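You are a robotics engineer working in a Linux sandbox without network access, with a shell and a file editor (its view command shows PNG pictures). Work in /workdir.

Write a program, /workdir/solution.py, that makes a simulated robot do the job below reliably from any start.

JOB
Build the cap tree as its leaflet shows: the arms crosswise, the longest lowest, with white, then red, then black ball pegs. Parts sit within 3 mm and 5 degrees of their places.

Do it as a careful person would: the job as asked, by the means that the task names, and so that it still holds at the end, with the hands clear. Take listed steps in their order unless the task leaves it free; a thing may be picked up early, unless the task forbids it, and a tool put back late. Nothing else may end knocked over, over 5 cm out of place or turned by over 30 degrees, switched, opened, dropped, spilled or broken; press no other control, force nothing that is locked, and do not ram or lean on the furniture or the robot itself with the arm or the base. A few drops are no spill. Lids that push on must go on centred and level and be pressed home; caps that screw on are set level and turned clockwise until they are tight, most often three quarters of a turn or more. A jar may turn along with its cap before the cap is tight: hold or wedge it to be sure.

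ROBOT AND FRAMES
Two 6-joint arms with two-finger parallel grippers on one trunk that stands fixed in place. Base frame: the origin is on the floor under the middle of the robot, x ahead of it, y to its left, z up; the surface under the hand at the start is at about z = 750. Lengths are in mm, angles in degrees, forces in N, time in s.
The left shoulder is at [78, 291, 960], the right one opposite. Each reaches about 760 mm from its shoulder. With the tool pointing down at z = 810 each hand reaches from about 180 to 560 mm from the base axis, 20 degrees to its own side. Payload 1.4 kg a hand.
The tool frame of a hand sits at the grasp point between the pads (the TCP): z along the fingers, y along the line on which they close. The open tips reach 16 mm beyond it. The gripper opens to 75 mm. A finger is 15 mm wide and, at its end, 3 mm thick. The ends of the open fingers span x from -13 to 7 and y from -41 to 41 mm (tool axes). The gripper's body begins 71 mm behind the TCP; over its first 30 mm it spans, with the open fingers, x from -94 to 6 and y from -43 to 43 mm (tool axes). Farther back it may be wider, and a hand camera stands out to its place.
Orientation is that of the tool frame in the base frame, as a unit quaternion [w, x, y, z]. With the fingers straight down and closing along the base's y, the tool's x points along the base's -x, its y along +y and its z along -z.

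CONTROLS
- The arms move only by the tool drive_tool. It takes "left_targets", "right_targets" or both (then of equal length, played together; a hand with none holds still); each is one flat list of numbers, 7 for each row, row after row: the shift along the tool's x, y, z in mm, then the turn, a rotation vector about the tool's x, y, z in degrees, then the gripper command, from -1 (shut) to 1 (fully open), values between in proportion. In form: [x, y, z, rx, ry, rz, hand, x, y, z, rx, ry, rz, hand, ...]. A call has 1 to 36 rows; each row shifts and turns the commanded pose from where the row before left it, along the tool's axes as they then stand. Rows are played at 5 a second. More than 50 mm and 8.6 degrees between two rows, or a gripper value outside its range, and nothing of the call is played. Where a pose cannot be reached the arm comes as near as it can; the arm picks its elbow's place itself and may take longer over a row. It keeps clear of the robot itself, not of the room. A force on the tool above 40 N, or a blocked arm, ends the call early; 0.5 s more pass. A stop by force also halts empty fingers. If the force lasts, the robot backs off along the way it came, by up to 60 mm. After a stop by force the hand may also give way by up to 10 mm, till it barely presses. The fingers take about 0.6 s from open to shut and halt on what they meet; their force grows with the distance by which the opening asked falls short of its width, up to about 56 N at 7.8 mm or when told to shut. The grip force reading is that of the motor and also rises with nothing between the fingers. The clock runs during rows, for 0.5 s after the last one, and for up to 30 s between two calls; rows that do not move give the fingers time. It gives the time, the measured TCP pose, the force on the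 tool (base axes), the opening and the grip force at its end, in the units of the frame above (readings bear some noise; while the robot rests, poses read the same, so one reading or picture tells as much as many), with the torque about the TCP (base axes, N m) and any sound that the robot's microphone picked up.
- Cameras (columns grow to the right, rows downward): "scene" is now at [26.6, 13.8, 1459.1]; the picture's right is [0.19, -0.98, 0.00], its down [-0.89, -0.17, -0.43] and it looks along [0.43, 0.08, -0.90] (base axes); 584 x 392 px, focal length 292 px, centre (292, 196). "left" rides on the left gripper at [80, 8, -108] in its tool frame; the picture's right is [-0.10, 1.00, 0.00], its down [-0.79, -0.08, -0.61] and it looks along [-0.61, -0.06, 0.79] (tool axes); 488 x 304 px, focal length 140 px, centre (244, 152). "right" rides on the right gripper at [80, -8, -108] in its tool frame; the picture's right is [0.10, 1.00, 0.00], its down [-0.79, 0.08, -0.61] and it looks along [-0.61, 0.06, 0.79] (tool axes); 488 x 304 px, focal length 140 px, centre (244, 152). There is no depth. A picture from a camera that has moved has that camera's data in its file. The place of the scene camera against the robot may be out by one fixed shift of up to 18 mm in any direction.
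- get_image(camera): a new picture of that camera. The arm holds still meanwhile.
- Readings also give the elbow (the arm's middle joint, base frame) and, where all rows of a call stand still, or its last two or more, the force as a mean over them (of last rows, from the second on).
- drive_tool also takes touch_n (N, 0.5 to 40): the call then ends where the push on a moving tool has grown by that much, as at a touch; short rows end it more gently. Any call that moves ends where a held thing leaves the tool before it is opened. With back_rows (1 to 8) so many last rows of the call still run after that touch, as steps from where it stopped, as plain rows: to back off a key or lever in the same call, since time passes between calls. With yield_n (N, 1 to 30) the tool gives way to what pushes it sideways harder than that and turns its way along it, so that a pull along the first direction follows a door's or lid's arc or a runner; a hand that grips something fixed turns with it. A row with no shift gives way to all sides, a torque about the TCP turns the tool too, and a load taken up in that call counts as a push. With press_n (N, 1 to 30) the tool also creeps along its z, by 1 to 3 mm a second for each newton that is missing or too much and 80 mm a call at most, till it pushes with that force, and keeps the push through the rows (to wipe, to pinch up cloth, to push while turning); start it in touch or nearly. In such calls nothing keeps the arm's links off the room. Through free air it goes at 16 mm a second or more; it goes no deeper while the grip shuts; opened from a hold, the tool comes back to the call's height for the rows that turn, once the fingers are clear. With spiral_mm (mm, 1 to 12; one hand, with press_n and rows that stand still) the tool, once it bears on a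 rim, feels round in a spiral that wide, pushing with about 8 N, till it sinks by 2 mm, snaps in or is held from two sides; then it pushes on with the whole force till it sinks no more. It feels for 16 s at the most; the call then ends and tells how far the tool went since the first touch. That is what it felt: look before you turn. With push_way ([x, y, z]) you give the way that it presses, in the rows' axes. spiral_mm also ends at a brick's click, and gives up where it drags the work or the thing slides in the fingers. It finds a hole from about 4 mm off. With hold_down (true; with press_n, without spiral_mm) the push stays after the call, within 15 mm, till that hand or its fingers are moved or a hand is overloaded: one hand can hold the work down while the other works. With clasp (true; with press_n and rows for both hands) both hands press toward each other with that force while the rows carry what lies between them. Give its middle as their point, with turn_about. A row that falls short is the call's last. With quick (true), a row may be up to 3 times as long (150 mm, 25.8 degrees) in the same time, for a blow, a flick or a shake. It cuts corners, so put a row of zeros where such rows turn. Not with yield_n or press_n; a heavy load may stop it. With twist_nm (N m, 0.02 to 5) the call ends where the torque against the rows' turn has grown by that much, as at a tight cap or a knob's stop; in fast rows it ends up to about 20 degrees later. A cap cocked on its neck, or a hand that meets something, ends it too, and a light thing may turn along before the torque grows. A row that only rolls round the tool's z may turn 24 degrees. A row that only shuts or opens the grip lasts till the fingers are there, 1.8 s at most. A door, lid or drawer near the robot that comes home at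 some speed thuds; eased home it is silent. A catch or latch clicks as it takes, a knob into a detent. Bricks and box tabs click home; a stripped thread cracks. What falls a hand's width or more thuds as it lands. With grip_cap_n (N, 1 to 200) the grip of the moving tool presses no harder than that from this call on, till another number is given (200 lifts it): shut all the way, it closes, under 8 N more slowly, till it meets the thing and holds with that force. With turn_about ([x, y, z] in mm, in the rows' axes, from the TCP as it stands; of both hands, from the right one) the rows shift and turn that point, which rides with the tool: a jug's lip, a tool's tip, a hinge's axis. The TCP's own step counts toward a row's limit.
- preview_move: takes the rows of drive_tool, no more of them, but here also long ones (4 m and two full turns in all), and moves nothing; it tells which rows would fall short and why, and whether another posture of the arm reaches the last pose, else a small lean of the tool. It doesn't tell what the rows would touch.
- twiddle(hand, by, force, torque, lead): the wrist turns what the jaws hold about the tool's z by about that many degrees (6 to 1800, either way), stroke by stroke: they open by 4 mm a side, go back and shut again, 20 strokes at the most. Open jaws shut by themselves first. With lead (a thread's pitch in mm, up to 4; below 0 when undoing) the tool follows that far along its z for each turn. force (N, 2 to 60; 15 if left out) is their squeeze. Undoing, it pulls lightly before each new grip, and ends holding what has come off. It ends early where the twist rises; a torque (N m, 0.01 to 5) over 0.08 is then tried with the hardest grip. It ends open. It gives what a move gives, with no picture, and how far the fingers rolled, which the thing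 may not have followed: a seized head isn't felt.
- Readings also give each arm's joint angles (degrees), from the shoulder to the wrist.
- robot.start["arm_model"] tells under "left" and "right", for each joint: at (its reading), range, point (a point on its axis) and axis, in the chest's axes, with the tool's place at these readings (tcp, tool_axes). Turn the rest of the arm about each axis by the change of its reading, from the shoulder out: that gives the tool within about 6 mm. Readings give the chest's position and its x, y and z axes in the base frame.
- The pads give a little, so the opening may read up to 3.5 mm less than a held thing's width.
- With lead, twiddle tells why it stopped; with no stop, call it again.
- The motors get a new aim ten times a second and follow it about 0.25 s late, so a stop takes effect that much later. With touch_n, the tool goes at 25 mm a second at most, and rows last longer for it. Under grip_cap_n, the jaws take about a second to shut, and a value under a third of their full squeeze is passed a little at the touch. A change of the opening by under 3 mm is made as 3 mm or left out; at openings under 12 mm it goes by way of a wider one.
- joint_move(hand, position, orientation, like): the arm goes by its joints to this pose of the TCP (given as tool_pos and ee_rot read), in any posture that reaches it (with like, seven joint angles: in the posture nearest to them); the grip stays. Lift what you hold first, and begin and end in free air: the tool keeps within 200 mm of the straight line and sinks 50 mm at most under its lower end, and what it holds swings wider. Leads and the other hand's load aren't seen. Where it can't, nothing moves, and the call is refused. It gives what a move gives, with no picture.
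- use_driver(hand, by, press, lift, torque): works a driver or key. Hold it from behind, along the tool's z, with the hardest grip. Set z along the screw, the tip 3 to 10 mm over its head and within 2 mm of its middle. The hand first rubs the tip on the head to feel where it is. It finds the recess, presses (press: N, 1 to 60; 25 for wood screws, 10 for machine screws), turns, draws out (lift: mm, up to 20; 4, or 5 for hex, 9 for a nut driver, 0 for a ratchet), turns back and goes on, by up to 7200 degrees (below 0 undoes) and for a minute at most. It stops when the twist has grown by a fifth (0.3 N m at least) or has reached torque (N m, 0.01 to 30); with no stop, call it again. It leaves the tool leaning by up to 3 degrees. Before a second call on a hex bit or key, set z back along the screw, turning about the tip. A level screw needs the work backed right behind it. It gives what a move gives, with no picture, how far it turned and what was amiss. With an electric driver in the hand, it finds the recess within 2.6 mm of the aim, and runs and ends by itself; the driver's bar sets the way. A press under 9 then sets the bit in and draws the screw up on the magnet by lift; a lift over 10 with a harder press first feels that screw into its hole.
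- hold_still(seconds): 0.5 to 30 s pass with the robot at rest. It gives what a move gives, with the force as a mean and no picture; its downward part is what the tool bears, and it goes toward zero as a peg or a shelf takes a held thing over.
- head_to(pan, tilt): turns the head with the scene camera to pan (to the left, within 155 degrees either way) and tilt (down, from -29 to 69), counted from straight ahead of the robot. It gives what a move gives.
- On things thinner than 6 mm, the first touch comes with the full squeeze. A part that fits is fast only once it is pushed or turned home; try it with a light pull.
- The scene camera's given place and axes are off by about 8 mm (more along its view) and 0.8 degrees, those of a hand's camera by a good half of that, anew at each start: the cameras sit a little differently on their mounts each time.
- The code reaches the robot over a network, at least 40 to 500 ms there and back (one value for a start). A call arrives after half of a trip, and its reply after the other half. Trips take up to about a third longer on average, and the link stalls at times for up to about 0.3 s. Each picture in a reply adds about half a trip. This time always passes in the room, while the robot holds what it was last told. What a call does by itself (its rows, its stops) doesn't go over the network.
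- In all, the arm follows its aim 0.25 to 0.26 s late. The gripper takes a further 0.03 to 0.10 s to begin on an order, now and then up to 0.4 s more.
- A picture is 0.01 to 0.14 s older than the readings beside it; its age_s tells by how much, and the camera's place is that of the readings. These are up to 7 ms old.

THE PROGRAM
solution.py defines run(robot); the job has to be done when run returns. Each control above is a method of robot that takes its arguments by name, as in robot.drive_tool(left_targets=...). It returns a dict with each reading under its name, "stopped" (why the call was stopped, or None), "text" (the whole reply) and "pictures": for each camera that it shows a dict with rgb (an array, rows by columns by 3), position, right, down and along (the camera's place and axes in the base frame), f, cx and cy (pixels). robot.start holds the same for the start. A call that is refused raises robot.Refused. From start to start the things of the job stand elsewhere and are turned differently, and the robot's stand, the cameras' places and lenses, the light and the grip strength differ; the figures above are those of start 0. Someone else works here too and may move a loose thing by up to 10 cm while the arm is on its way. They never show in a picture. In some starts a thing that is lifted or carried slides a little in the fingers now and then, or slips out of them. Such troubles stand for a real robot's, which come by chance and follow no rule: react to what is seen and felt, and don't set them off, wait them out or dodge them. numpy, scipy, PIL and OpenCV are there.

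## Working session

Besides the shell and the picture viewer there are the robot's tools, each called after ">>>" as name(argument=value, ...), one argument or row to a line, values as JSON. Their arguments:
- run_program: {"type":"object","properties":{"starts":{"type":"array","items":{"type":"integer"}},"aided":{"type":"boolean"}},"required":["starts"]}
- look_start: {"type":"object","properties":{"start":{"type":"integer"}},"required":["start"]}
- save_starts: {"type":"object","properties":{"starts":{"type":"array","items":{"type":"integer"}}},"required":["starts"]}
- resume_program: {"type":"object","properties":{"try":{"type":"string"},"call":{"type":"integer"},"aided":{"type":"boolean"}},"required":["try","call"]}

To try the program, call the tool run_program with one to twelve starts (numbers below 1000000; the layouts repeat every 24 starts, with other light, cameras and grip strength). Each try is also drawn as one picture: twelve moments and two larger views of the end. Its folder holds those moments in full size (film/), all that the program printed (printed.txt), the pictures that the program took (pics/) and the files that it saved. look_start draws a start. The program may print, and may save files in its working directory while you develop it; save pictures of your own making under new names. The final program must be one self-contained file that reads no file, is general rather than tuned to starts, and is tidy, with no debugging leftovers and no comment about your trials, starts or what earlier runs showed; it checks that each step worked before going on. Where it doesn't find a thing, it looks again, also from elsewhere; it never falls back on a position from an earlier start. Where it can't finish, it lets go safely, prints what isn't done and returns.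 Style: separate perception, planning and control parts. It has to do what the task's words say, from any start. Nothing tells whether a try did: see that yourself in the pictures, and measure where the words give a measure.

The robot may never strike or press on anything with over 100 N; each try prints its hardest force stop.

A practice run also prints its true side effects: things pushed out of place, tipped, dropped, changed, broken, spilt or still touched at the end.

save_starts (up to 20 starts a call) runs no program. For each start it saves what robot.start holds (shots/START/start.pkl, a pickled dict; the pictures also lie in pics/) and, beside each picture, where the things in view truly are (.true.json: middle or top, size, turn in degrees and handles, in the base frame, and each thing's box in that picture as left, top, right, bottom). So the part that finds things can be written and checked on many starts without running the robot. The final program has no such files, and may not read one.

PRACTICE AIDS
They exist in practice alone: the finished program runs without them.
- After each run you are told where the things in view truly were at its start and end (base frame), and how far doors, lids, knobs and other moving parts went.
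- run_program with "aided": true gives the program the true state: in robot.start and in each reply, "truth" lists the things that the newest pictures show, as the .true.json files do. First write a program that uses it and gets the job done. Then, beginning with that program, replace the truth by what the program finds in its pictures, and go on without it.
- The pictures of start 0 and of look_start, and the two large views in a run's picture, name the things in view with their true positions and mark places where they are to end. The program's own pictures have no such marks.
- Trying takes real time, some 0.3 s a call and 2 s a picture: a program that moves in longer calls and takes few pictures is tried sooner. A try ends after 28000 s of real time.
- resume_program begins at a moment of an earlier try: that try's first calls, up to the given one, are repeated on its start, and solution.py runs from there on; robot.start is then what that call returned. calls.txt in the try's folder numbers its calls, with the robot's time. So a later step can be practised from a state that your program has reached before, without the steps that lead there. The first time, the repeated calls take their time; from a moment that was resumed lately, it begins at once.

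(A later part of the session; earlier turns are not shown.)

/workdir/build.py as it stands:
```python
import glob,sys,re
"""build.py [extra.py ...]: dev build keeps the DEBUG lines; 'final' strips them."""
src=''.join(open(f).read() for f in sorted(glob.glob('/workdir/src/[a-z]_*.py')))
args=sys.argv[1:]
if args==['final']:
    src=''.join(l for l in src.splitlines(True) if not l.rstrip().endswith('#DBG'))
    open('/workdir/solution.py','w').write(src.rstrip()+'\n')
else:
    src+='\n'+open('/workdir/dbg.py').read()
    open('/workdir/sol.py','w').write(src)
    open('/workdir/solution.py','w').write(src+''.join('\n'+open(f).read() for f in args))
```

View /workdir/m103.png

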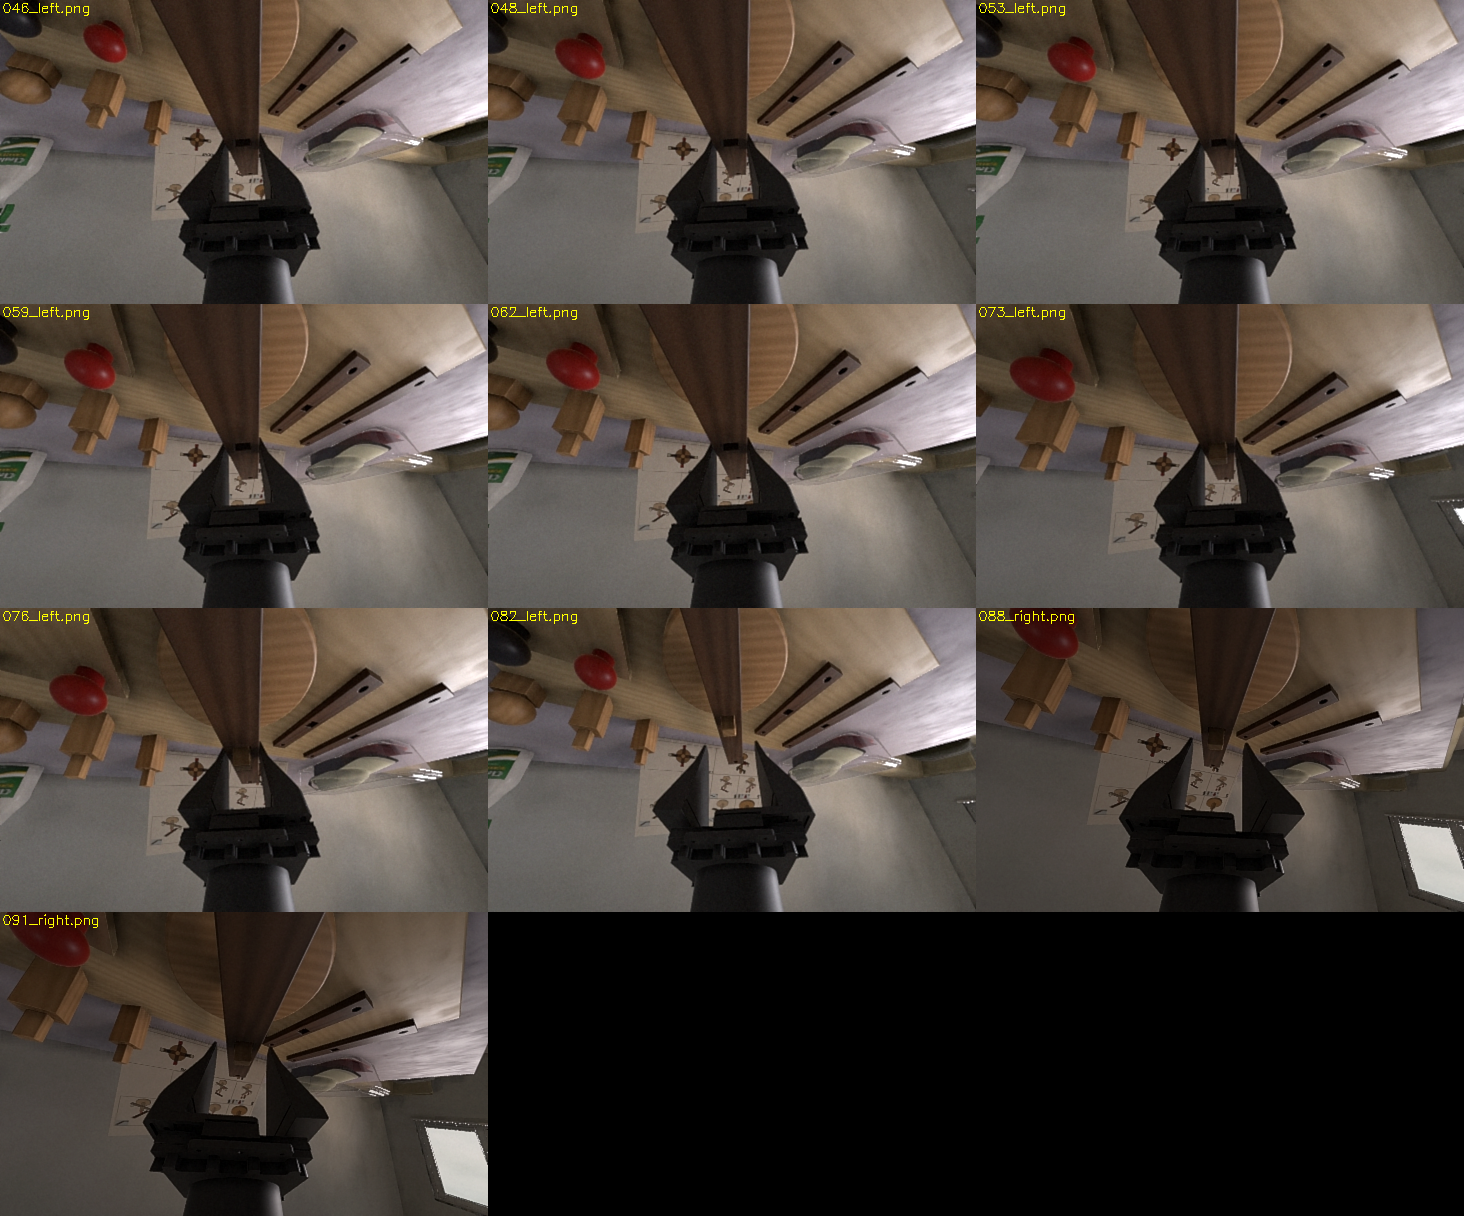

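```bash
cd /workdir && cat src/e_tracking.py && cat dbg.py
```

```text
# =============================================================================
# Perception: following the known things from picture to picture
# =============================================================================

BOARD_POINTS = np.array(list(product(range(-165, 170, 15), range(-300, 305, 15), [8.5])), float)
# A part that has slid home is nearer to its seat than this, and one that has stuck is farther (mm, degrees).
SEATED = np.array([4.5, 8.0])
# The foot's post shows its heading poorly (degrees); once it bears an arm, the arm is the better guide.
POST_DOUBT = 1.0, 20.0


def sight_noise(view, body):
    """What a fit can't be trusted on: a fraction of a pixel, and the range told from a small outline."""
    sight = body.centre - view.eye
    distance, radius = norm(sight), body.shape.radius
    pixel = distance / view.f
    range_noise = 0.25 * pixel * max(1.0, distance / radius)
    noise = spread(0.15 * pixel, np.degrees(0.25 * pixel / radius))
    noise[:3, :3] += np.outer(sight, sight) * (range_noise / distance) ** 2
    return noise


def colour_match(view, body, blockers):
    """The share of the body's visible surface that has its colour, and the size of that in pixels."""
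    shape = body.shape
    points, normals = apply(body.T, shape.skin + 0.5 * shape.normals), shape.normals @ body.T[:3, :3].T
    sight = view.eye - points
    facing = (normals * sight).sum(1) / norm(sight, axis=1)
    points = points[(facing > 0.4) & view.sees(points, list(blockers) + [body.solid])]
    if not len(points):
        return 0.0, 0.0
    uv, depth = view.project(points)
    return view.sample(uv, view.shares[body.colour]).mean(), ((6 * view.f / depth) ** 2).sum()


def lengthwise_error(view, bar, blockers):
    """How far along its length an arm lies from where it is believed to, and how plain that is.

    Its long edges look the same wherever it lies along them, so this goes by its holes and ends.
    """
    x, shifts, half = np.arange(-300, 301), np.arange(-130, 131), ARM_LENGTH[bar.name] / 2
    points = apply(bar.T, np.array(list(product(x, (-12.5, 0, 12.5), [ARM_THICK]))))
    uv, seen = view.project(points)[0].reshape(-1, 3, 2), view.sees(points, blockers).reshape(-1, 3).all(1)
    weight = seen * np.minimum(norm(np.gradient(uv[:, 1], axis=0), axis=1), 1)
    tones, wood = view.sample(uv, view.tones), view.sample(uv[:, ::2], view.shares[bar.colour]).mean(1)
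    hole = np.minimum(norm((tones[:, ::2] - tones[:, 1:2]) * [1, 2, 2], axis=2).min(1), 0.8)
    along = np.abs(x - shifts[:, None])
    holes = (along < SOCKET / 2) | (np.abs(along - half + HOLE_INSET) < HOLE_RADIUS)
    scores = holes @ (weight * (hole - 0.3)) + 0.12 * (along < half) @ (weight * (wood - 0.5))
    note("   lengthwise", shifts[scores.argmax()], scores.max() - scores[shifts == 0][0])  #DBG
    return shifts[scores.argmax()], scores.max() - scores[np.abs(shifts) < 3].max()


class Tracker:
    """Brings pictures into the belief."""

    def __init__(self, belief):
        self.belief, self.board_tone = belief, {}
        self.finger_fits = dict.fromkeys(SIDE, 0)

    @property
    def board(self):
        return self.belief.of_kind("board")[0]

    def frame(self, camera, picture):
        """The view of a new picture, with the robot masked out."""
        belief, view = self.belief, View(camera, picture)
        if camera in SIDE:
            belief.moved(camera, view.T @ inv(belief.mount[camera]))
            self._fit_fingers(view)
        else:
            belief.mount[camera] = view.T
        self._mask_robot(view)
        return view

    def absorb(self, view):
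        """Learn from a view. Its `fits` then tell how each body in sight matched."""
        self._register(view)
        self._sort_colours(view)
        order = sorted(self.belief.bodies, key=lambda b: -b.shape.radius)
        view.fits = {body: self.measure(view, body) for body in order if body.parent not in SIDE}
        view.anchor = inv(self.board.T) @ view.T
        return view

    def renew(self, views):
        """Bring earlier views in line with where the board is now believed to be."""
        for view in views:
            view.T = self.board.T @ view.anchor
        return views

    def rest_on_ground(self, body):
        """Take in that a body which stands about upright on the table or the board does so exactly."""
        base, board = body.T[:3, 3], self.board
        ground, level, deviations = None, TABLE_Z, (0.3, 0.03, 0.03)
        if body is not board:
            sole = body.shape.skin[body.shape.skin[:, 2] < 0.5]
            outside = board.distance(at_level(apply(body.T, sole)[:, :2], board.T[2, 3] + 4))
            on_board, off_board = (outside < 0).mean() > 0.6, outside.min() > 2
            in_rack = min(norm((apply(board.T, [*hole, 0]) - base)[:2]) for hole in RACK_HOLES) < 9
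            ground, level = board, board.T[2, 3] + 8 * on_board + 2 * (in_rack and body.kind == "peg")
            if not (on_board or off_board) or abs(base[2] - level) > 6 or angle(body.axis, Z) > 12:
                return
            deviations = {"peg": (0.3, 0.5, 0.5), "foot": (0.3, 0.05, 0.05)}.get(body.kind, (0.3, 0.2, 0.2))
        H = self.belief.between(body, ground, base)[0][2:5]
        self.belief.settle(H, np.r_[level - base[2], rotvec(turn_onto(body.axis, Z))[:2]], deviations)

    def adopt(self, place):
        """If a loose part sits home at a place of the tree, make it that place's part. Returns whether one does."""
        place.part = None
        if place.base in self.belief.bodies:
            for body in self.belief.of_kind(place.name):
                if body.parent is None and (norm(place.offset(body, place.seat).reshape(2, 3), axis=1) < SEATED).all():
                    place.part = body
                    self.belief.attach(body, place.base)
                    self.rest_in_seat(place)
                    return True
        return False

    def rest_in_seat(self, place):
        """Take in that a seated part has no more play against its base than the fit leaves."""
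        part, seat = place.part, place.seat
        H = self.belief.between(part, place.base, seat[:3, 3])[0][:5]
        play = np.array([0.5, 0.5, 0.3, 0.4, 0.4]) * (2 if part.kind == "peg" else 1)
        self.belief.settle(H, -place.offset(part, seat)[:5], play)

    def rest_in_jaws(self, body):
        """Take in that the faces of a squared part lie flat on the pads; one that was gripped askew may have turned."""
        belief, tool = self.belief, self.belief.frame(body.parent)[:3, :3]
        faces = np.vstack([body.T[:3, :3].T, -body.T[:3, :3].T])
        askew = rotvec(turn_onto(faces[(faces @ tool[:, 1]).argmax()], tool[:, 1]))
        belief.loosen(body, spread(norm(askew) / 10, norm(askew) / 2.5))
        note("   askew", body.name, askew @ tool)  #DBG
        if norm(askew) < 7:
            H = belief.between(body, body.parent, body.centre)[0][3:]
            belief.settle(tool.T[::2] @ H, tool.T[::2] @ askew, (1.0, 1.0))

    def _aim(self, view):
        view.T = self.belief.frame(("camera", view.camera))

    def _mask_robot(self, view):
        self._aim(view)
        view.mask_shape(CHEST, CHEST_MARGIN, [body for body in self.belief.bodies if body.kind != "board"])
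        for hand in SIDE:
            T, places, axes = self.belief.arm(hand, self.belief.joints[hand])
            opening = self.belief.opening[hand]
            if hand == view.camera:
                for hull in gripper_hulls(opening):
                    view.paint(view.free, apply(T, hull), 0)
            else:
                spheres = gripper_spheres(opening)
                view.mask_spheres(apply(T, spheres[:, :3]), spheres[:, 3] + 6)
                view.mask_spheres(*link_spheres(places, axes))

    def _fit_fingers(self, view):
        """Find how the camera sits on its gripper, from the first pictures of the empty fingers."""
        belief, hand = self.belief, view.camera
        if self.finger_fits[hand] >= 5 or belief.riders(hand) or belief.opening[hand] < 30:
            return
        self._aim(view)
        T = belief.frame(hand)
        H, S = belief.between(hand, ("camera", hand), T[:3, 3])
        ends = finger_edges(belief.opening[hand])
        fit = Fit([view], lambda _, motion: [apply(motion @ T, p) for p in ends], T[:3, 3], S + spread(1, 0.2))
        if fit.quality > 0.6:
            self.finger_fits[hand] += 1
            belief.learn(H, fit.information, fit.pull, spread((1, 1, 2.5), 1, T[:3, :3]))

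    def _register(self, view):
        """Place the camera against all the things at rest, taken as one."""
        belief = self.belief
        self._aim(view)
        H, S = belief.between(self.board, ("camera", view.camera), view.eye)
        resting = [body.solid for body in belief.bodies if body.parent not in SIDE]
        carried = [body.solid for body in belief.bodies if body.parent in SIDE]
        fit = fit_things([view], resting, view.eye, 1.5 * S + spread(1, 0.2), carried)
        view.registration = fit  #DBG
        if fit.size > 20 and fit.quality > 0.3:
            belief.learn(H, fit.information, fit.pull, spread(2, 0.4))
        self._aim(view)

    def _sort_colours(self, view):
        points = apply(self.board.T, BOARD_POINTS)
        steep = view.eye[2] - points[:, 2] > 0.6 * norm(view.eye - points, axis=1)
        points = points[steep & view.sees(points, [body.solid for body in self.belief.bodies])]
        if len(points) > 150 or (len(points) and view.camera not in self.board_tone):
            self.board_tone[view.camera] = np.median(view.sample(view.project(points)[0], view.tones), 0)
        view.sort_colours(self.board_tone.get(view.camera, self.board_tone["scene"]), self.board)

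    def match(self, view, body, slack=0.0):
        """Fit one body where it is expected, give or take `slack`."""
        belief = self.belief
        self._aim(view)
        H, S = belief.between(body, ("camera", view.camera), body.centre)
        others = [other.solid for other in belief.bodies if other is not body]
        fit = fit_things([view], [body.solid], body.centre, 2 * S + spread(0.7, 0.3) + slack, others)
        fit.sway, fit.strayed = H, fit.misfit(S + 3 * sight_noise(view, body)) > 4.5
        fit.colour, fit.pixels = colour_match(view, Body(body.name, fit.motion @ body.T), others)
        plain = fit.colour > 0.2 or body.kind == "board" or (fit.size > 9 and fit.quality > 0.7)
        fit.found = fit.size > 5 and fit.quality > 0.4 and plain
        return fit

    def measure(self, view, body, fit=None):
        """Learn from a good match of one body. One that is far off is put down to the body having moved."""
        fit = fit or self.match(view, body)
        if fit.found:
            if fit.strayed and body.kind != "board":
                self.belief.loosen(body, np.outer(fit.twist, fit.twist) + np.diag(fit.twist ** 2) / 4)
            noise = sight_noise(view, body)
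            if body.kind == "foot":
                noise[5, 5] += POST_DOUBT[bool(self.belief.riders(body))] ** 2
            self.belief.learn(fit.sway, fit.information, fit.pull, noise)
            self._aim(view)
        return fit

    def prefer(self, view, body, T, head_start=0.0):
        """Take the body to be at about T, if it matches there better than where it is believed to be. Says if so."""
        others, near = [other.solid for other in self.belief.bodies if other is not body], spread(0.7, 1)
        self._aim(view)
        here, there = (fit_things([view], [(body.shape, P)], body.centre, near, others) for P in (body.T, T))
        note("   prefer %.1f %.2f / %.1f %.2f" % (here.score, here.quality, there.score, there.quality), gap_between(body.T, there.motion @ T, body.centre))  #DBG
        better = there.quality > 0.4 and there.score + head_start > here.score
        if better:
            self.belief.displace(body, there.motion @ T, near / 4)
        return better

    def recapture(self, view, body, slack, tries=24, shift=(0, 0, 0)):
        """Look for a body, with all that it bears, that may have moved by as much as `slack`, or just by `shift`.

        The belief changes only where another pose matches clearly better. Returns whether it did.
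        """
        belief, pivot = self.belief, body.centre
        family = belief.family(body)
        others = [other.solid for other in belief.bodies if other not in family]
        near = 2 * belief.between(body, ("camera", view.camera), pivot)[1] + spread(0.7, 0.3)
        self._aim(view)

        def attempt(motion, prior):
            fit = fit_things([view], [(b.shape, motion @ b.T) for b in family], apply(motion, pivot), prior, others)
            return fit.score, fit.quality, fit.motion @ motion

        here = attempt(np.eye(4), near)
        guesses = np.random.default_rng(0).multivariate_normal(np.zeros(6), slack, tries)
        guesses[0] = *shift, 0, 0, 0
        score, quality, motion = max((attempt(twist(d, pivot), near + slack / 8) for d in guesses), key=lambda a: a[0])
        colour = colour_match(view, Body(body.name, motion @ body.T), others)[0]
        moved = score > here[0] + 4 + 0.15 * abs(here[0]) and quality > max(0.5, here[1] + 0.08) and colour > 0.3
        note("   recapture", body.name, "here %.1f %.2f" % here[:2], "best %.1f %.2f c%.2f" % (score, quality, colour), gap_between(body.T, motion @ body.T, pivot), moved)  #DBG
        if moved:
            finer = [attempt(twist(d / 3, apply(motion, pivot)) @ motion, near) for d in guesses[1:13]]
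            motion = max([(score, quality, motion)] + finer, key=lambda a: a[0])[2]
            belief.displace(body, motion @ body.T, slack / 30)
            self.measure(view, body)
        slid, evidence = lengthwise_error(view, body, others) if body.kind == "arm" else (0, 0)
        if evidence > 1 and self.prefer(view, body, shifted(body.T, slid * body.T[:3, 0]), evidence):
            belief.loosen(body, spread((3, 1, 0.5), 0.5, body.T[:3, :3]))
            self.measure(view, body)
            return True
        return moved
import pickle as _pk
def draw(view,things,scale=2,crop=None,colour=(0,255,0)):
    im=cv2.resize(np.clip(130*view.light[...,::-1]**(1/GAMMA)*1.25,0,255).astype('uint8'),None,fx=scale,fy=scale,interpolation=cv2.INTER_CUBIC)
    if len(things):
        a,b=view.outline(things)
        for p,q in zip(view.project(a*.75+b*.25)[0],view.project(a*.25+b*.75)[0]):
            if abs(p-q).max()<40: cv2.line(im,tuple((((p+.5)*scale-.5)*16).astype(int)),tuple((((q+.5)*scale-.5)*16).astype(int)),colour,1,cv2.LINE_AA,4)
    if crop is not None: im=im[int(crop[1]*scale):int(crop[3]*scale),int(crop[0]*scale):int(crop[2]*scale)]
    return im
KIND={'tree foot':'foot','trunk block':'block','ball peg':'white peg','tree top':'top','cap tree board':'board','long arm':'long arm','medium arm':'medium arm','short arm':'short arm'}
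def true_bodies(things,tilted=False):
    out=[]
    for t in things:
        if t['name'] in KIND and 'size' in t and (tilted or not t['tilt']):
            k=KIND[t['name']];c=np.array(t['centre']);c[2]=t['foot_top_z'][0]
            b=Body(k,pose(rot((t['yaw']+(90 if k=='board' else 0))*Z),c));b.truth=t;out.append(b)
    return out
np.set_printoptions(precision=1,suppress=True,linewidth=250)
_LOG=[]
def note(*a):
    s=' '.join(('%.2f'%x if isinstance(x,float) else str(x)) for x in a)
    with open('log.txt','a') as f: f.write(s+'\n')
class NoClutter:
    def distance(self,p): return np.full(len(p),1e3)
def truth_of(r):
    t=r.get('truth') or []
    return t if isinstance(t,list) else t['things']
def why(P,hand,q):
    room=P.rooms[hand];T,places,axes=room.belief.arm(hand,q);centres,radii=link_spheres(places,axes);g=place_points(T,room.points);out=[]
    for nm,X_,r in(('grip',g,room.radii),('link',centres[:,:7],radii[:7]+4)):
        d=room.gaps(X_,r)
        if d.min()<9:
            i=np.unravel_index(d.argmin(),d.shape);p=X_[i];b=min(P.others,key=lambda b:b.distance(p));e=b.distance(p)-r[i[1]]
            out.append('%s@%d %s gap %.0f (%s %.0f, z %.0f)'%(nm,i[0],np.int32(room.points[i[1]]) if nm=='grip' else i[1],d.min(),b.name,e,p[2]))
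    return 'm%.0f trunk %s '%(joint_margin(q).min(),np.int32(room._off_the_trunk(q).min(1)))+'; '.join(out)
def explain(P,T,rise=LIFT,own=0):
    for hand in SIDE:
        c=P.access(hand,T,rise,slice(None))+own;j,k=np.unravel_index(c.argmin(),c.shape)
        if not np.isfinite(c.min()): print('   ',hand,'no reach');continue
        at=T@P.turns[k]@P.grips.poses[j];G=P.grips.poses[j];q=P.belief.joints_for(hand,np.array([at,shifted(at,P.grips.retreat(at,T)),shifted(at,rise*Z)]))
        print('   ',hand,'%.1f tilt %d'%(c.min(),np.degrees(np.arctan2(G[0,2],-G[2,2]))),'z',np.round(at[:3,2]*100),why(P,hand,q))
import time as _time
_N=[0];_T0=_time.time();_TRUE={}
def _ab(b): return b.name[0]+b.kind[0]
def _mid(b): return apply(b.T,[0,0,b.shape.height/2])
def _yaw(T): return np.degrees(np.arctan2(T[1,0],T[0,0]))
def _true(b,L,within=30):
    T=[t for t in L if 'size' in t and KIND.get(t['name'],' x').split()[-1]==b.kind and (b.kind!='arm' or t['name']==b.name)]
    t=min(T,key=lambda t:norm(_mid(b)-t['centre']),default=None)
    return t if t and norm(_mid(b)-t['centre'])<within else None
def _err(b,L):
    t=_true(b,L,45)
    if not t: return None
    return np.r_[_mid(b)-t['centre'],((_yaw(b.T)-t['yaw']+45)%90-45)*(b.kind!='peg'),angle(b.axis,Z)-t['tilt']]
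def debug_trace(e):
    import traceback
    if not isinstance(e,Trouble): note('TROUBLE CRASH',traceback.format_exc());print(traceback.format_exc())
def debug_view(rig,view):
    _N[0]+=1
    cv2.imwrite('o%03d_%s.jpg'%(_N[0],view.camera),draw(view,[b.solid for b in rig.belief.bodies],2),[1,85])
    note('look',_N[0],view.camera,'t%d'%(_time.time()-_T0),'reg %.2f'%view.registration.quality,' '.join('%s:%d/%d%s'%(_ab(b),100*f.quality,100*f.colour,'!'*int(f.strayed)+'?'*(not f.found)) for b,f in view.fits.items() if f.size>5))
    for t in rig.truth:
        if 'size' in t: _TRUE[t['name'],tuple(np.round(np.array(t['centre'])/10))]=t
def debug_body(rig,tag,b):
    e=_err(b,rig.truth or [])
    if e is None and tag[:4]=='take': e=_err(b,list(_TRUE.values()))
    e0=_err(rig.tracker.board,list(_TRUE.values()))
    note('  ',tag,b.name,b.centre,'tilt %d'%angle(b.axis,Z),'err',e if e is None or e0 is None else e-np.r_[e0[:2],0,0,0])
def debug_seat(rig,place,b,reply=None,tag='watch'):
    L=truth_of(reply) if reply else rig.truth;e,f=_err(b,L),_err(place.base,L);r=None
    if e is not None and f is not None:
        r=e-f;r[:3]-=np.radians(f[3])*np.cross(Z,_mid(b)-_mid(place.base))
    note('  ',tag,b.name,'off',place.offset(b,place.seat),'bt %.1f'%angle(place.base.axis,Z),'true',(_true(place.base,L,45) or {}).get('tilt'),'relerr',r)
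def debug_move(m,goal):
    G=m.grip;at=m.body.T@G;to=m.place.T@(np.eye(4) if m.turn is None else m.turn)@G
    note('MOVE',m.body.name,m.body.centre,m.hand,'cost %.1f'%m.cost,'SHOVE'*(m.turn is None)+'direct' if m.place is goal else 'SHOVE '*(m.turn is None)+ 'stop %s t%d'%(m.place.T[:3,3],angle(m.place.T[:3,2],Z)),'griptilt %d'%angle(G[:3,2],-Z),'op %d'%m.grips.opening,'z',np.round(at[:3,2]*100),np.round(to[:3,2]*100))
def debug_state(job,tag=None):
    if not hasattr(job.scout,'clutter'): return
    B=job.belief;ix=lambda k:B.bodies.index(k) if isinstance(k,Body) else k
    _pk.dump(dict(P=B.P,slots={ix(k):v for k,v in B.slots.items()},error={k:v for k,v in B.error.items() if not isinstance(k,Body)},joints=B.joints,opening=B.opening,mount=B.mount,
        bodies=[(b.name,b.T,b.local,ix(b.parent)) for b in B.bodies],field=np.float16(job.scout.clutter.field),boxes=job.scout.clutter.boxes,places=[(p.local,ix(p.part) if p.part in B.bodies else None) for p in job.places]),open('state%s.pkl'%(tag or 's%d'%job.scout.surveys),'wb'))
def trim(C):
    solid=C.field<0
    for T in C.boxes: solid[CLEAR_BOX.distance(at_level(apply(inv(T),C.cells[:,:,0])[...,:2],100.))<30,13:]=False
    C.field=8*np.where(solid,.5-distance_transform_edt(solid),distance_transform_edt(~solid)-.5)
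def load_state(f):
    d=_pk.load(open(f,'rb'));B=Belief.__new__(Belief);B.bodies=[Body(n,T) for n,T,_,_ in d['bodies']];ob=lambda k:B.bodies[k] if isinstance(k,int) else k
    for b,(_,_,l,p) in zip(B.bodies,d['bodies']): b.local,b.parent=l,ob(p)
    B.P,B.error,B.joints,B.opening,B.mount=d['P'],d['error'],d['joints'],d['opening'],d['mount'];B.slots={ob(k):v for k,v in d['slots'].items()}
    C=Clutter();C.field=np.float64(d['field']);C.boxes=d.get('boxes',[]);trim(C);S=Space();S.set_clutter(C);places=[]
    if d['places']:
        places=tree_places(B.of_kind('foot')[0],_yaw(d['places'][0][0]))
        for p,(_,k) in zip(places,d['places']): p.part=ob(k)
    return B,C,S,places
def debug_yaw(job,bar):
    L=job.rig.truth
    if not L: return None
    ts=[_true(b,L) for b in job.belief.riders(bar.part)];f=_true(bar.support,L)
    if len(ts)<2 or not all(ts) or not f: return None
    d=np.array(ts[0]['centre'])-ts[1]['centre'];y=np.degrees(np.arctan2(d[1],d[0]))
    return '%.2f vs belief foot %.2f'%((y-f['yaw']+45)%90-45,(y-_yaw(bar.T)+45)%90-45)
def debug_end(job):
    job.rig.look('scene')
    for p in job.places:
        if p.part: note('END',p.name,p.offset(p.part,p.T),p.offset(p.part,p.seat))
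    if job.rig.truth:
        L=list({(t['name'],tuple(t['centre'])):t for c in('scene','left','right') for t in truth_of(job.rig.robot.get_image(camera=c)) if 'size' in t}.values())
        ts=[(p,_true(p.part,L)) for p in job.places if p.part];f=_true(job.belief.of_kind('foot')[0],L);out=[]
        for k in range(0,len(ts)-3,4):
            a,b=ts[k+2][1],ts[k+3][1]
            if a and b and f: d=np.array(a['centre'])-b['centre'];out.append('%.1f/%.1f'%((np.degrees(np.arctan2(d[1],d[0]))-f['yaw']+45)%90-45,ts[k][0].offset(ts[k][0].part,ts[k][0].T)[5]))
        note('TRUE yaw',*out,'tilt',max([t['tilt'] for _,t in ts if t]+[0]),'unmatched',sum(not t for _,t in ts),'foot %.1f'%_err(job.belief.of_kind('foot')[0],L)[3] if f else '')
        if f:
            F=job.belief.of_kind('foot')[0].T;y=_yaw(F)-_err(job.belief.of_kind('foot')[0],L)[3];c=np.array(f['centre'])-61*Z
            note('TRUE strict',*['%.1f'%norm(apply(pose(rot(y*Z),c)@p.local,[0,0,p.part.shape.height/2])-t['centre']) if t else '-' for p,t in ts])
    print('pics',_N[0],'t',int(_time.time()-_T0))
```

```bash
cd /workdir && cp solution.py old/solution_final_030.py && echo "MOST_STEPS = 3" > x_short.py && python3 build.py x_short.py && tail -3 solution.py && cat src/d_belief.py
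```

```text
    print('pics',_N[0],'t',int(_time.time()-_T0))

MOST_STEPS = 3
# =============================================================================
# Perception: what is believed about the robot and the things
# =============================================================================

ARM_ERRORS = {"base": spread(7, 1.2), "joints": np.diag([1.0, 2, 2, 2, 2, 2]) ** 2, "flange": spread(2, 0.5),
              "drift": spread(1.5, 0.25), "mount": spread(4, 0.6)}
ORIGIN = np.zeros(3)


def tool_reading(reply, hand):
    w, x, y, z = reply[f"{hand}_ee_rot"]
    return pose(Rotation.from_quat([x, y, z, w]).as_matrix(), reply[f"{hand}_tool_pos"])


def to_base(T, centre, pivot):
    """Matrix that restates a twist about `centre` of frame T as one about the pivot in base axes."""
    return carry_over(pivot - apply(T, centre)) @ np.kron(np.eye(2), T[:3, :3])


class Belief:
    """A Kalman filter over the poses of the things and the errors of the arms and cameras.

    Each source of error has six terms. `sway` says how they move a frame: a hand, a camera
    ("camera", name) or a body.
    """

    def __init__(self, start):
        self.P, self.slots, self.error, self.bodies = np.zeros((0, 0)), {}, {}, []
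        self.joints, self.opening, self.mount = {}, {}, {}
        for hand in SIDE:
            for name, covariance in ARM_ERRORS.items():
                self._open((hand, name), covariance)
            self.mount[hand] = inv(tool_reading(start, hand)) @ camera_pose(start["pictures"][hand])
        self._open(("scene", "mount"), spread(13, 1.0))
        self.mount["scene"] = camera_pose(start["pictures"]["scene"])
        self.read(start)

    def _open(self, key, covariance):
        n = len(self.P)
        self.slots[key], self.error[key] = slice(n, n + 6), np.zeros(6)
        self.P = np.pad(self.P, (0, 6))
        self.P[n:, n:] = covariance

    def add(self, body, covariance, seen_by=None):
        """Take in a body; the covariance is about its centre, in base axes, as against `seen_by`."""
        self._open(body, np.zeros((6, 6)))
        self.bodies.append(body)
        if seen_by:
            self._restate(body, self.sway(seen_by, body.centre))
        self.loosen(body, covariance)

    def forget(self, body):
        self.bodies.remove(body)
        gone = self.slots.pop(body)
        self.P = np.delete(np.delete(self.P, gone, 0), gone, 1)
        self.slots = {key: slice(6 * k, 6 * k + 6) for k, key in enumerate(self.slots)}

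    def loosen(self, body, covariance):
        """Allow for the body having moved by a twist about its centre (base axes)."""
        A = np.kron(np.eye(2), body.T[:3, :3].T)
        self.P[self.slots[body], self.slots[body]] += A @ covariance @ A.T

    def _restate(self, body, sway):
        F = np.eye(len(self.P))
        F[self.slots[body]] = np.kron(np.eye(2), body.T[:3, :3].T) @ sway
        self.P = F @ self.P @ F.T

    def attach(self, body, parent):
        """Let the body ride with another parent from now on."""
        self._restate(body, self.sway(body, body.centre) - self.sway(parent, body.centre))
        body.parent, body.local = parent, inv(self.frame(parent)) @ body.T

    def displace(self, body, T, covariance):
        """Take in that the body has moved, to about T."""
        body.local = inv(self.frame(body.parent)) @ T
        self._refresh()
        self.loosen(body, covariance)

    def family(self, body):
        """The body and all that it bears."""
        return [body] + [member for rider in self.riders(body) for member in self.family(rider)]

    def of_kind(self, name):
        return [body for body in self.bodies if name in (body.name, body.kind)]

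    def riders(self, parent):
        return [body for body in self.bodies if body.parent == parent]

    # ---- the arms

    def read(self, reply):
        for hand in SIDE:
            self.opening[hand] = reply[f"{hand}_finger_gap"]
            self.moved(hand, tool_reading(reply, hand))

    def moved(self, hand, reading):
        q, drift = inverse(hand, reading), self.slots[hand, "drift"]
        keep = np.exp(-norm(q - self.joints.get(hand, q)) / 30)
        self.P[drift] *= keep
        self.P[:, drift] *= keep
        self.P[drift, drift] += (1 - keep ** 2) * ARM_ERRORS["drift"]
        self.error[hand, "drift"] *= keep
        self.joints[hand] = q
        self._refresh()

    def _ends(self, hand):
        return (twist(self.error[hand, "base"], SHOULDER[hand]),
                twist(self.error[hand, "flange"] + self.error[hand, "drift"], ORIGIN))

    def arm(self, hand, q):
        """Like `forward`, but where the arm truly is at these joint readings."""
        base, flange = self._ends(hand)
        T, places, axes = forward(hand, q + self.error[hand, "joints"])
        return base @ T @ flange, apply(base, places), axes @ base[:3, :3].T

    def joints_for(self, hand, T):
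        """The joint readings at which the tool truly is at T."""
        base, flange = self._ends(hand)
        return inverse(hand, inv(base) @ T @ inv(flange)) - self.error[hand, "joints"]

    # ---- frames

    def frame(self, frame):
        if frame is None:
            return np.eye(4)
        if isinstance(frame, Body):
            return self.frame(frame.parent) @ frame.local
        if frame in SIDE:
            return self.arm(frame, self.joints[frame])[0]
        name = frame[1]
        return self.frame(name if name in SIDE else None) @ self.mount[name] @ twist(self.error[name, "mount"], ORIGIN)

    def sway(self, frame, pivot):
        """The frame's twist about the pivot for each error term."""
        H = np.zeros((6, len(self.P)))
        if isinstance(frame, Body):
            H = self.sway(frame.parent, pivot)
            H[:, self.slots[frame]] = to_base(frame.T, frame.shape.centre, pivot)
        elif frame in SIDE:
            T, places, axes = self.arm(frame, self.joints[frame])
            H[:, self.slots[frame, "base"]] = carry_over(pivot - SHOULDER[frame])
            H[:, self.slots[frame, "joints"]] = np.c_[np.radians(np.cross(axes, pivot - places)), axes].T
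            H[:, self.slots[frame, "flange"]] = H[:, self.slots[frame, "drift"]] = to_base(T, ORIGIN, pivot)
        elif frame is not None:
            name = frame[1]
            H = self.sway(name if name in SIDE else None, pivot)
            H[:, self.slots[name, "mount"]] = to_base(self.frame(frame), ORIGIN, pivot)
        return H

    def between(self, frame, other, pivot):
        """Sway and covariance of one frame against another."""
        H = self.sway(frame, pivot) - self.sway(other, pivot)
        return H, H @ self.P @ H.T

    def _refresh(self):
        for body in self.bodies:
            body.T = self.frame(body)

    # ---- learning

    def learn(self, H, information, pull, floor):
        """Take in a measured twist H x, given in information form, with a floor under its noise."""
        soften = np.linalg.inv(np.eye(len(H)) + information @ floor)
        information, pull = soften @ information, soften @ pull
        gain = self.P @ H.T @ np.linalg.inv(np.eye(len(H)) + information @ H @ self.P @ H.T)
        change = gain @ pull
        self.P = self.P - gain @ information @ H @ self.P
        self.P = (self.P + self.P.T) / 2
        for key, slot in self.slots.items():
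            if isinstance(key, Body):
                key.local = key.local @ twist(change[slot], key.shape.centre)
            else:
                self.error[key] += change[slot]
        self._refresh()

    def settle(self, H, values, deviations):
        """Take in that H x has these values, each within its deviation."""
        weights = np.diag(np.asarray(deviations, float) ** -2)
        self.learn(H, weights, weights @ values, 0 * weights)
```

>>> run_program(
  starts=[103],
  aided=true,
)

```text
start 103: the program ran to its end; ended at 250 s after 127 calls; force stops 0; side effects: none; picture: runs/031_start103/film.png
truly, at the start (base frame, mm): tree foot middle [486.0, 59.0, 819.0], turned -61.0 degrees; long arm middle [515.0, 280.0, 765.0], turned 0.0 degrees; ball peg middle [471.0, -207.0, 788.0], turned -93.0 degrees; ball peg middle [549.0, -251.0, 780.0], turned 62.0 degrees; trunk block middle [689.0, -54.0, 810.0], turned -148.0 degrees; medium arm middle [515.0, 345.0, 765.0], turned 0.0 degrees; ball peg middle [534.0, -95.0, 790.0], turned -90.0 degrees; ball peg middle [409.0, -206.0, 788.0], turned -76.0 degrees; trunk block middle [640.0, -130.0, 810.0], turned -90.0 degrees; short arm middle [515.0, 215.0, 765.0], turned 0.0 degrees; ball peg middle [534.0, -170.0, 790.0], turned -90.0 degrees; ball peg middle [347.0, -251.0, 780.0], turned 121.0 degrees; tree top middle [646.0, -223.0, 796.0], turned -2.0 degrees; cap tree board middle [515.0, 70.0, 761.0], turned -90.0 degrees; lint roller roll middle [622.0, -557.0, 776.0], turned to 0.0 degrees (shut 0.0, open 360.0); cap brush middle [609.0, -378.0, 766.0], turned -62.0 degrees
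truly, at the end (base frame, mm): tree foot middle [481.0, 55.0, 819.0], turned -60.0 degrees; long arm middle [481.0, 55.0, 855.0], turned 29.0 degrees; ball peg middle [471.0, -207.0, 788.0], turned -93.0 degrees; ball peg middle [549.0, -251.0, 780.0], turned 62.0 degrees; trunk block middle [689.0, -54.0, 810.0], turned -148.0 degrees; medium arm middle [515.0, 345.0, 765.0], turned 0.0 degrees; ball peg middle [534.0, -95.0, 790.0], turned -90.0 degrees; ball peg middle [409.0, -206.0, 788.0], turned -76.0 degrees; trunk block middle [640.0, -130.0, 810.0], turned -90.0 degrees; short arm middle [515.0, 215.0, 765.0], turned 0.0 degrees; ball peg middle [534.0, -170.0, 790.0], turned -90.0 degrees; ball peg middle [347.0, -251.0, 780.0], turned 121.0 degrees; tree top middle [646.0, -223.0, 796.0], turned -2.0 degrees; cap brush middle [609.0, -378.0, 766.0], turned -62.0 degrees; lint roller roll middle [622.0, -557.0, 776.0], turned to 0.0 degrees (shut 0.0, open 360.0)
truly, parts that move: lint roller roll turns from 0 (shut) to 360 (open) degrees: 0 at the start, 0 to 0 on the way, 0 at the end
Trouble: the long arm does not sit right.
Not done: block, white peg, white peg, medium arm, block, red peg, red peg, short arm, top, black peg, black peg.
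pics 32 t 363
```

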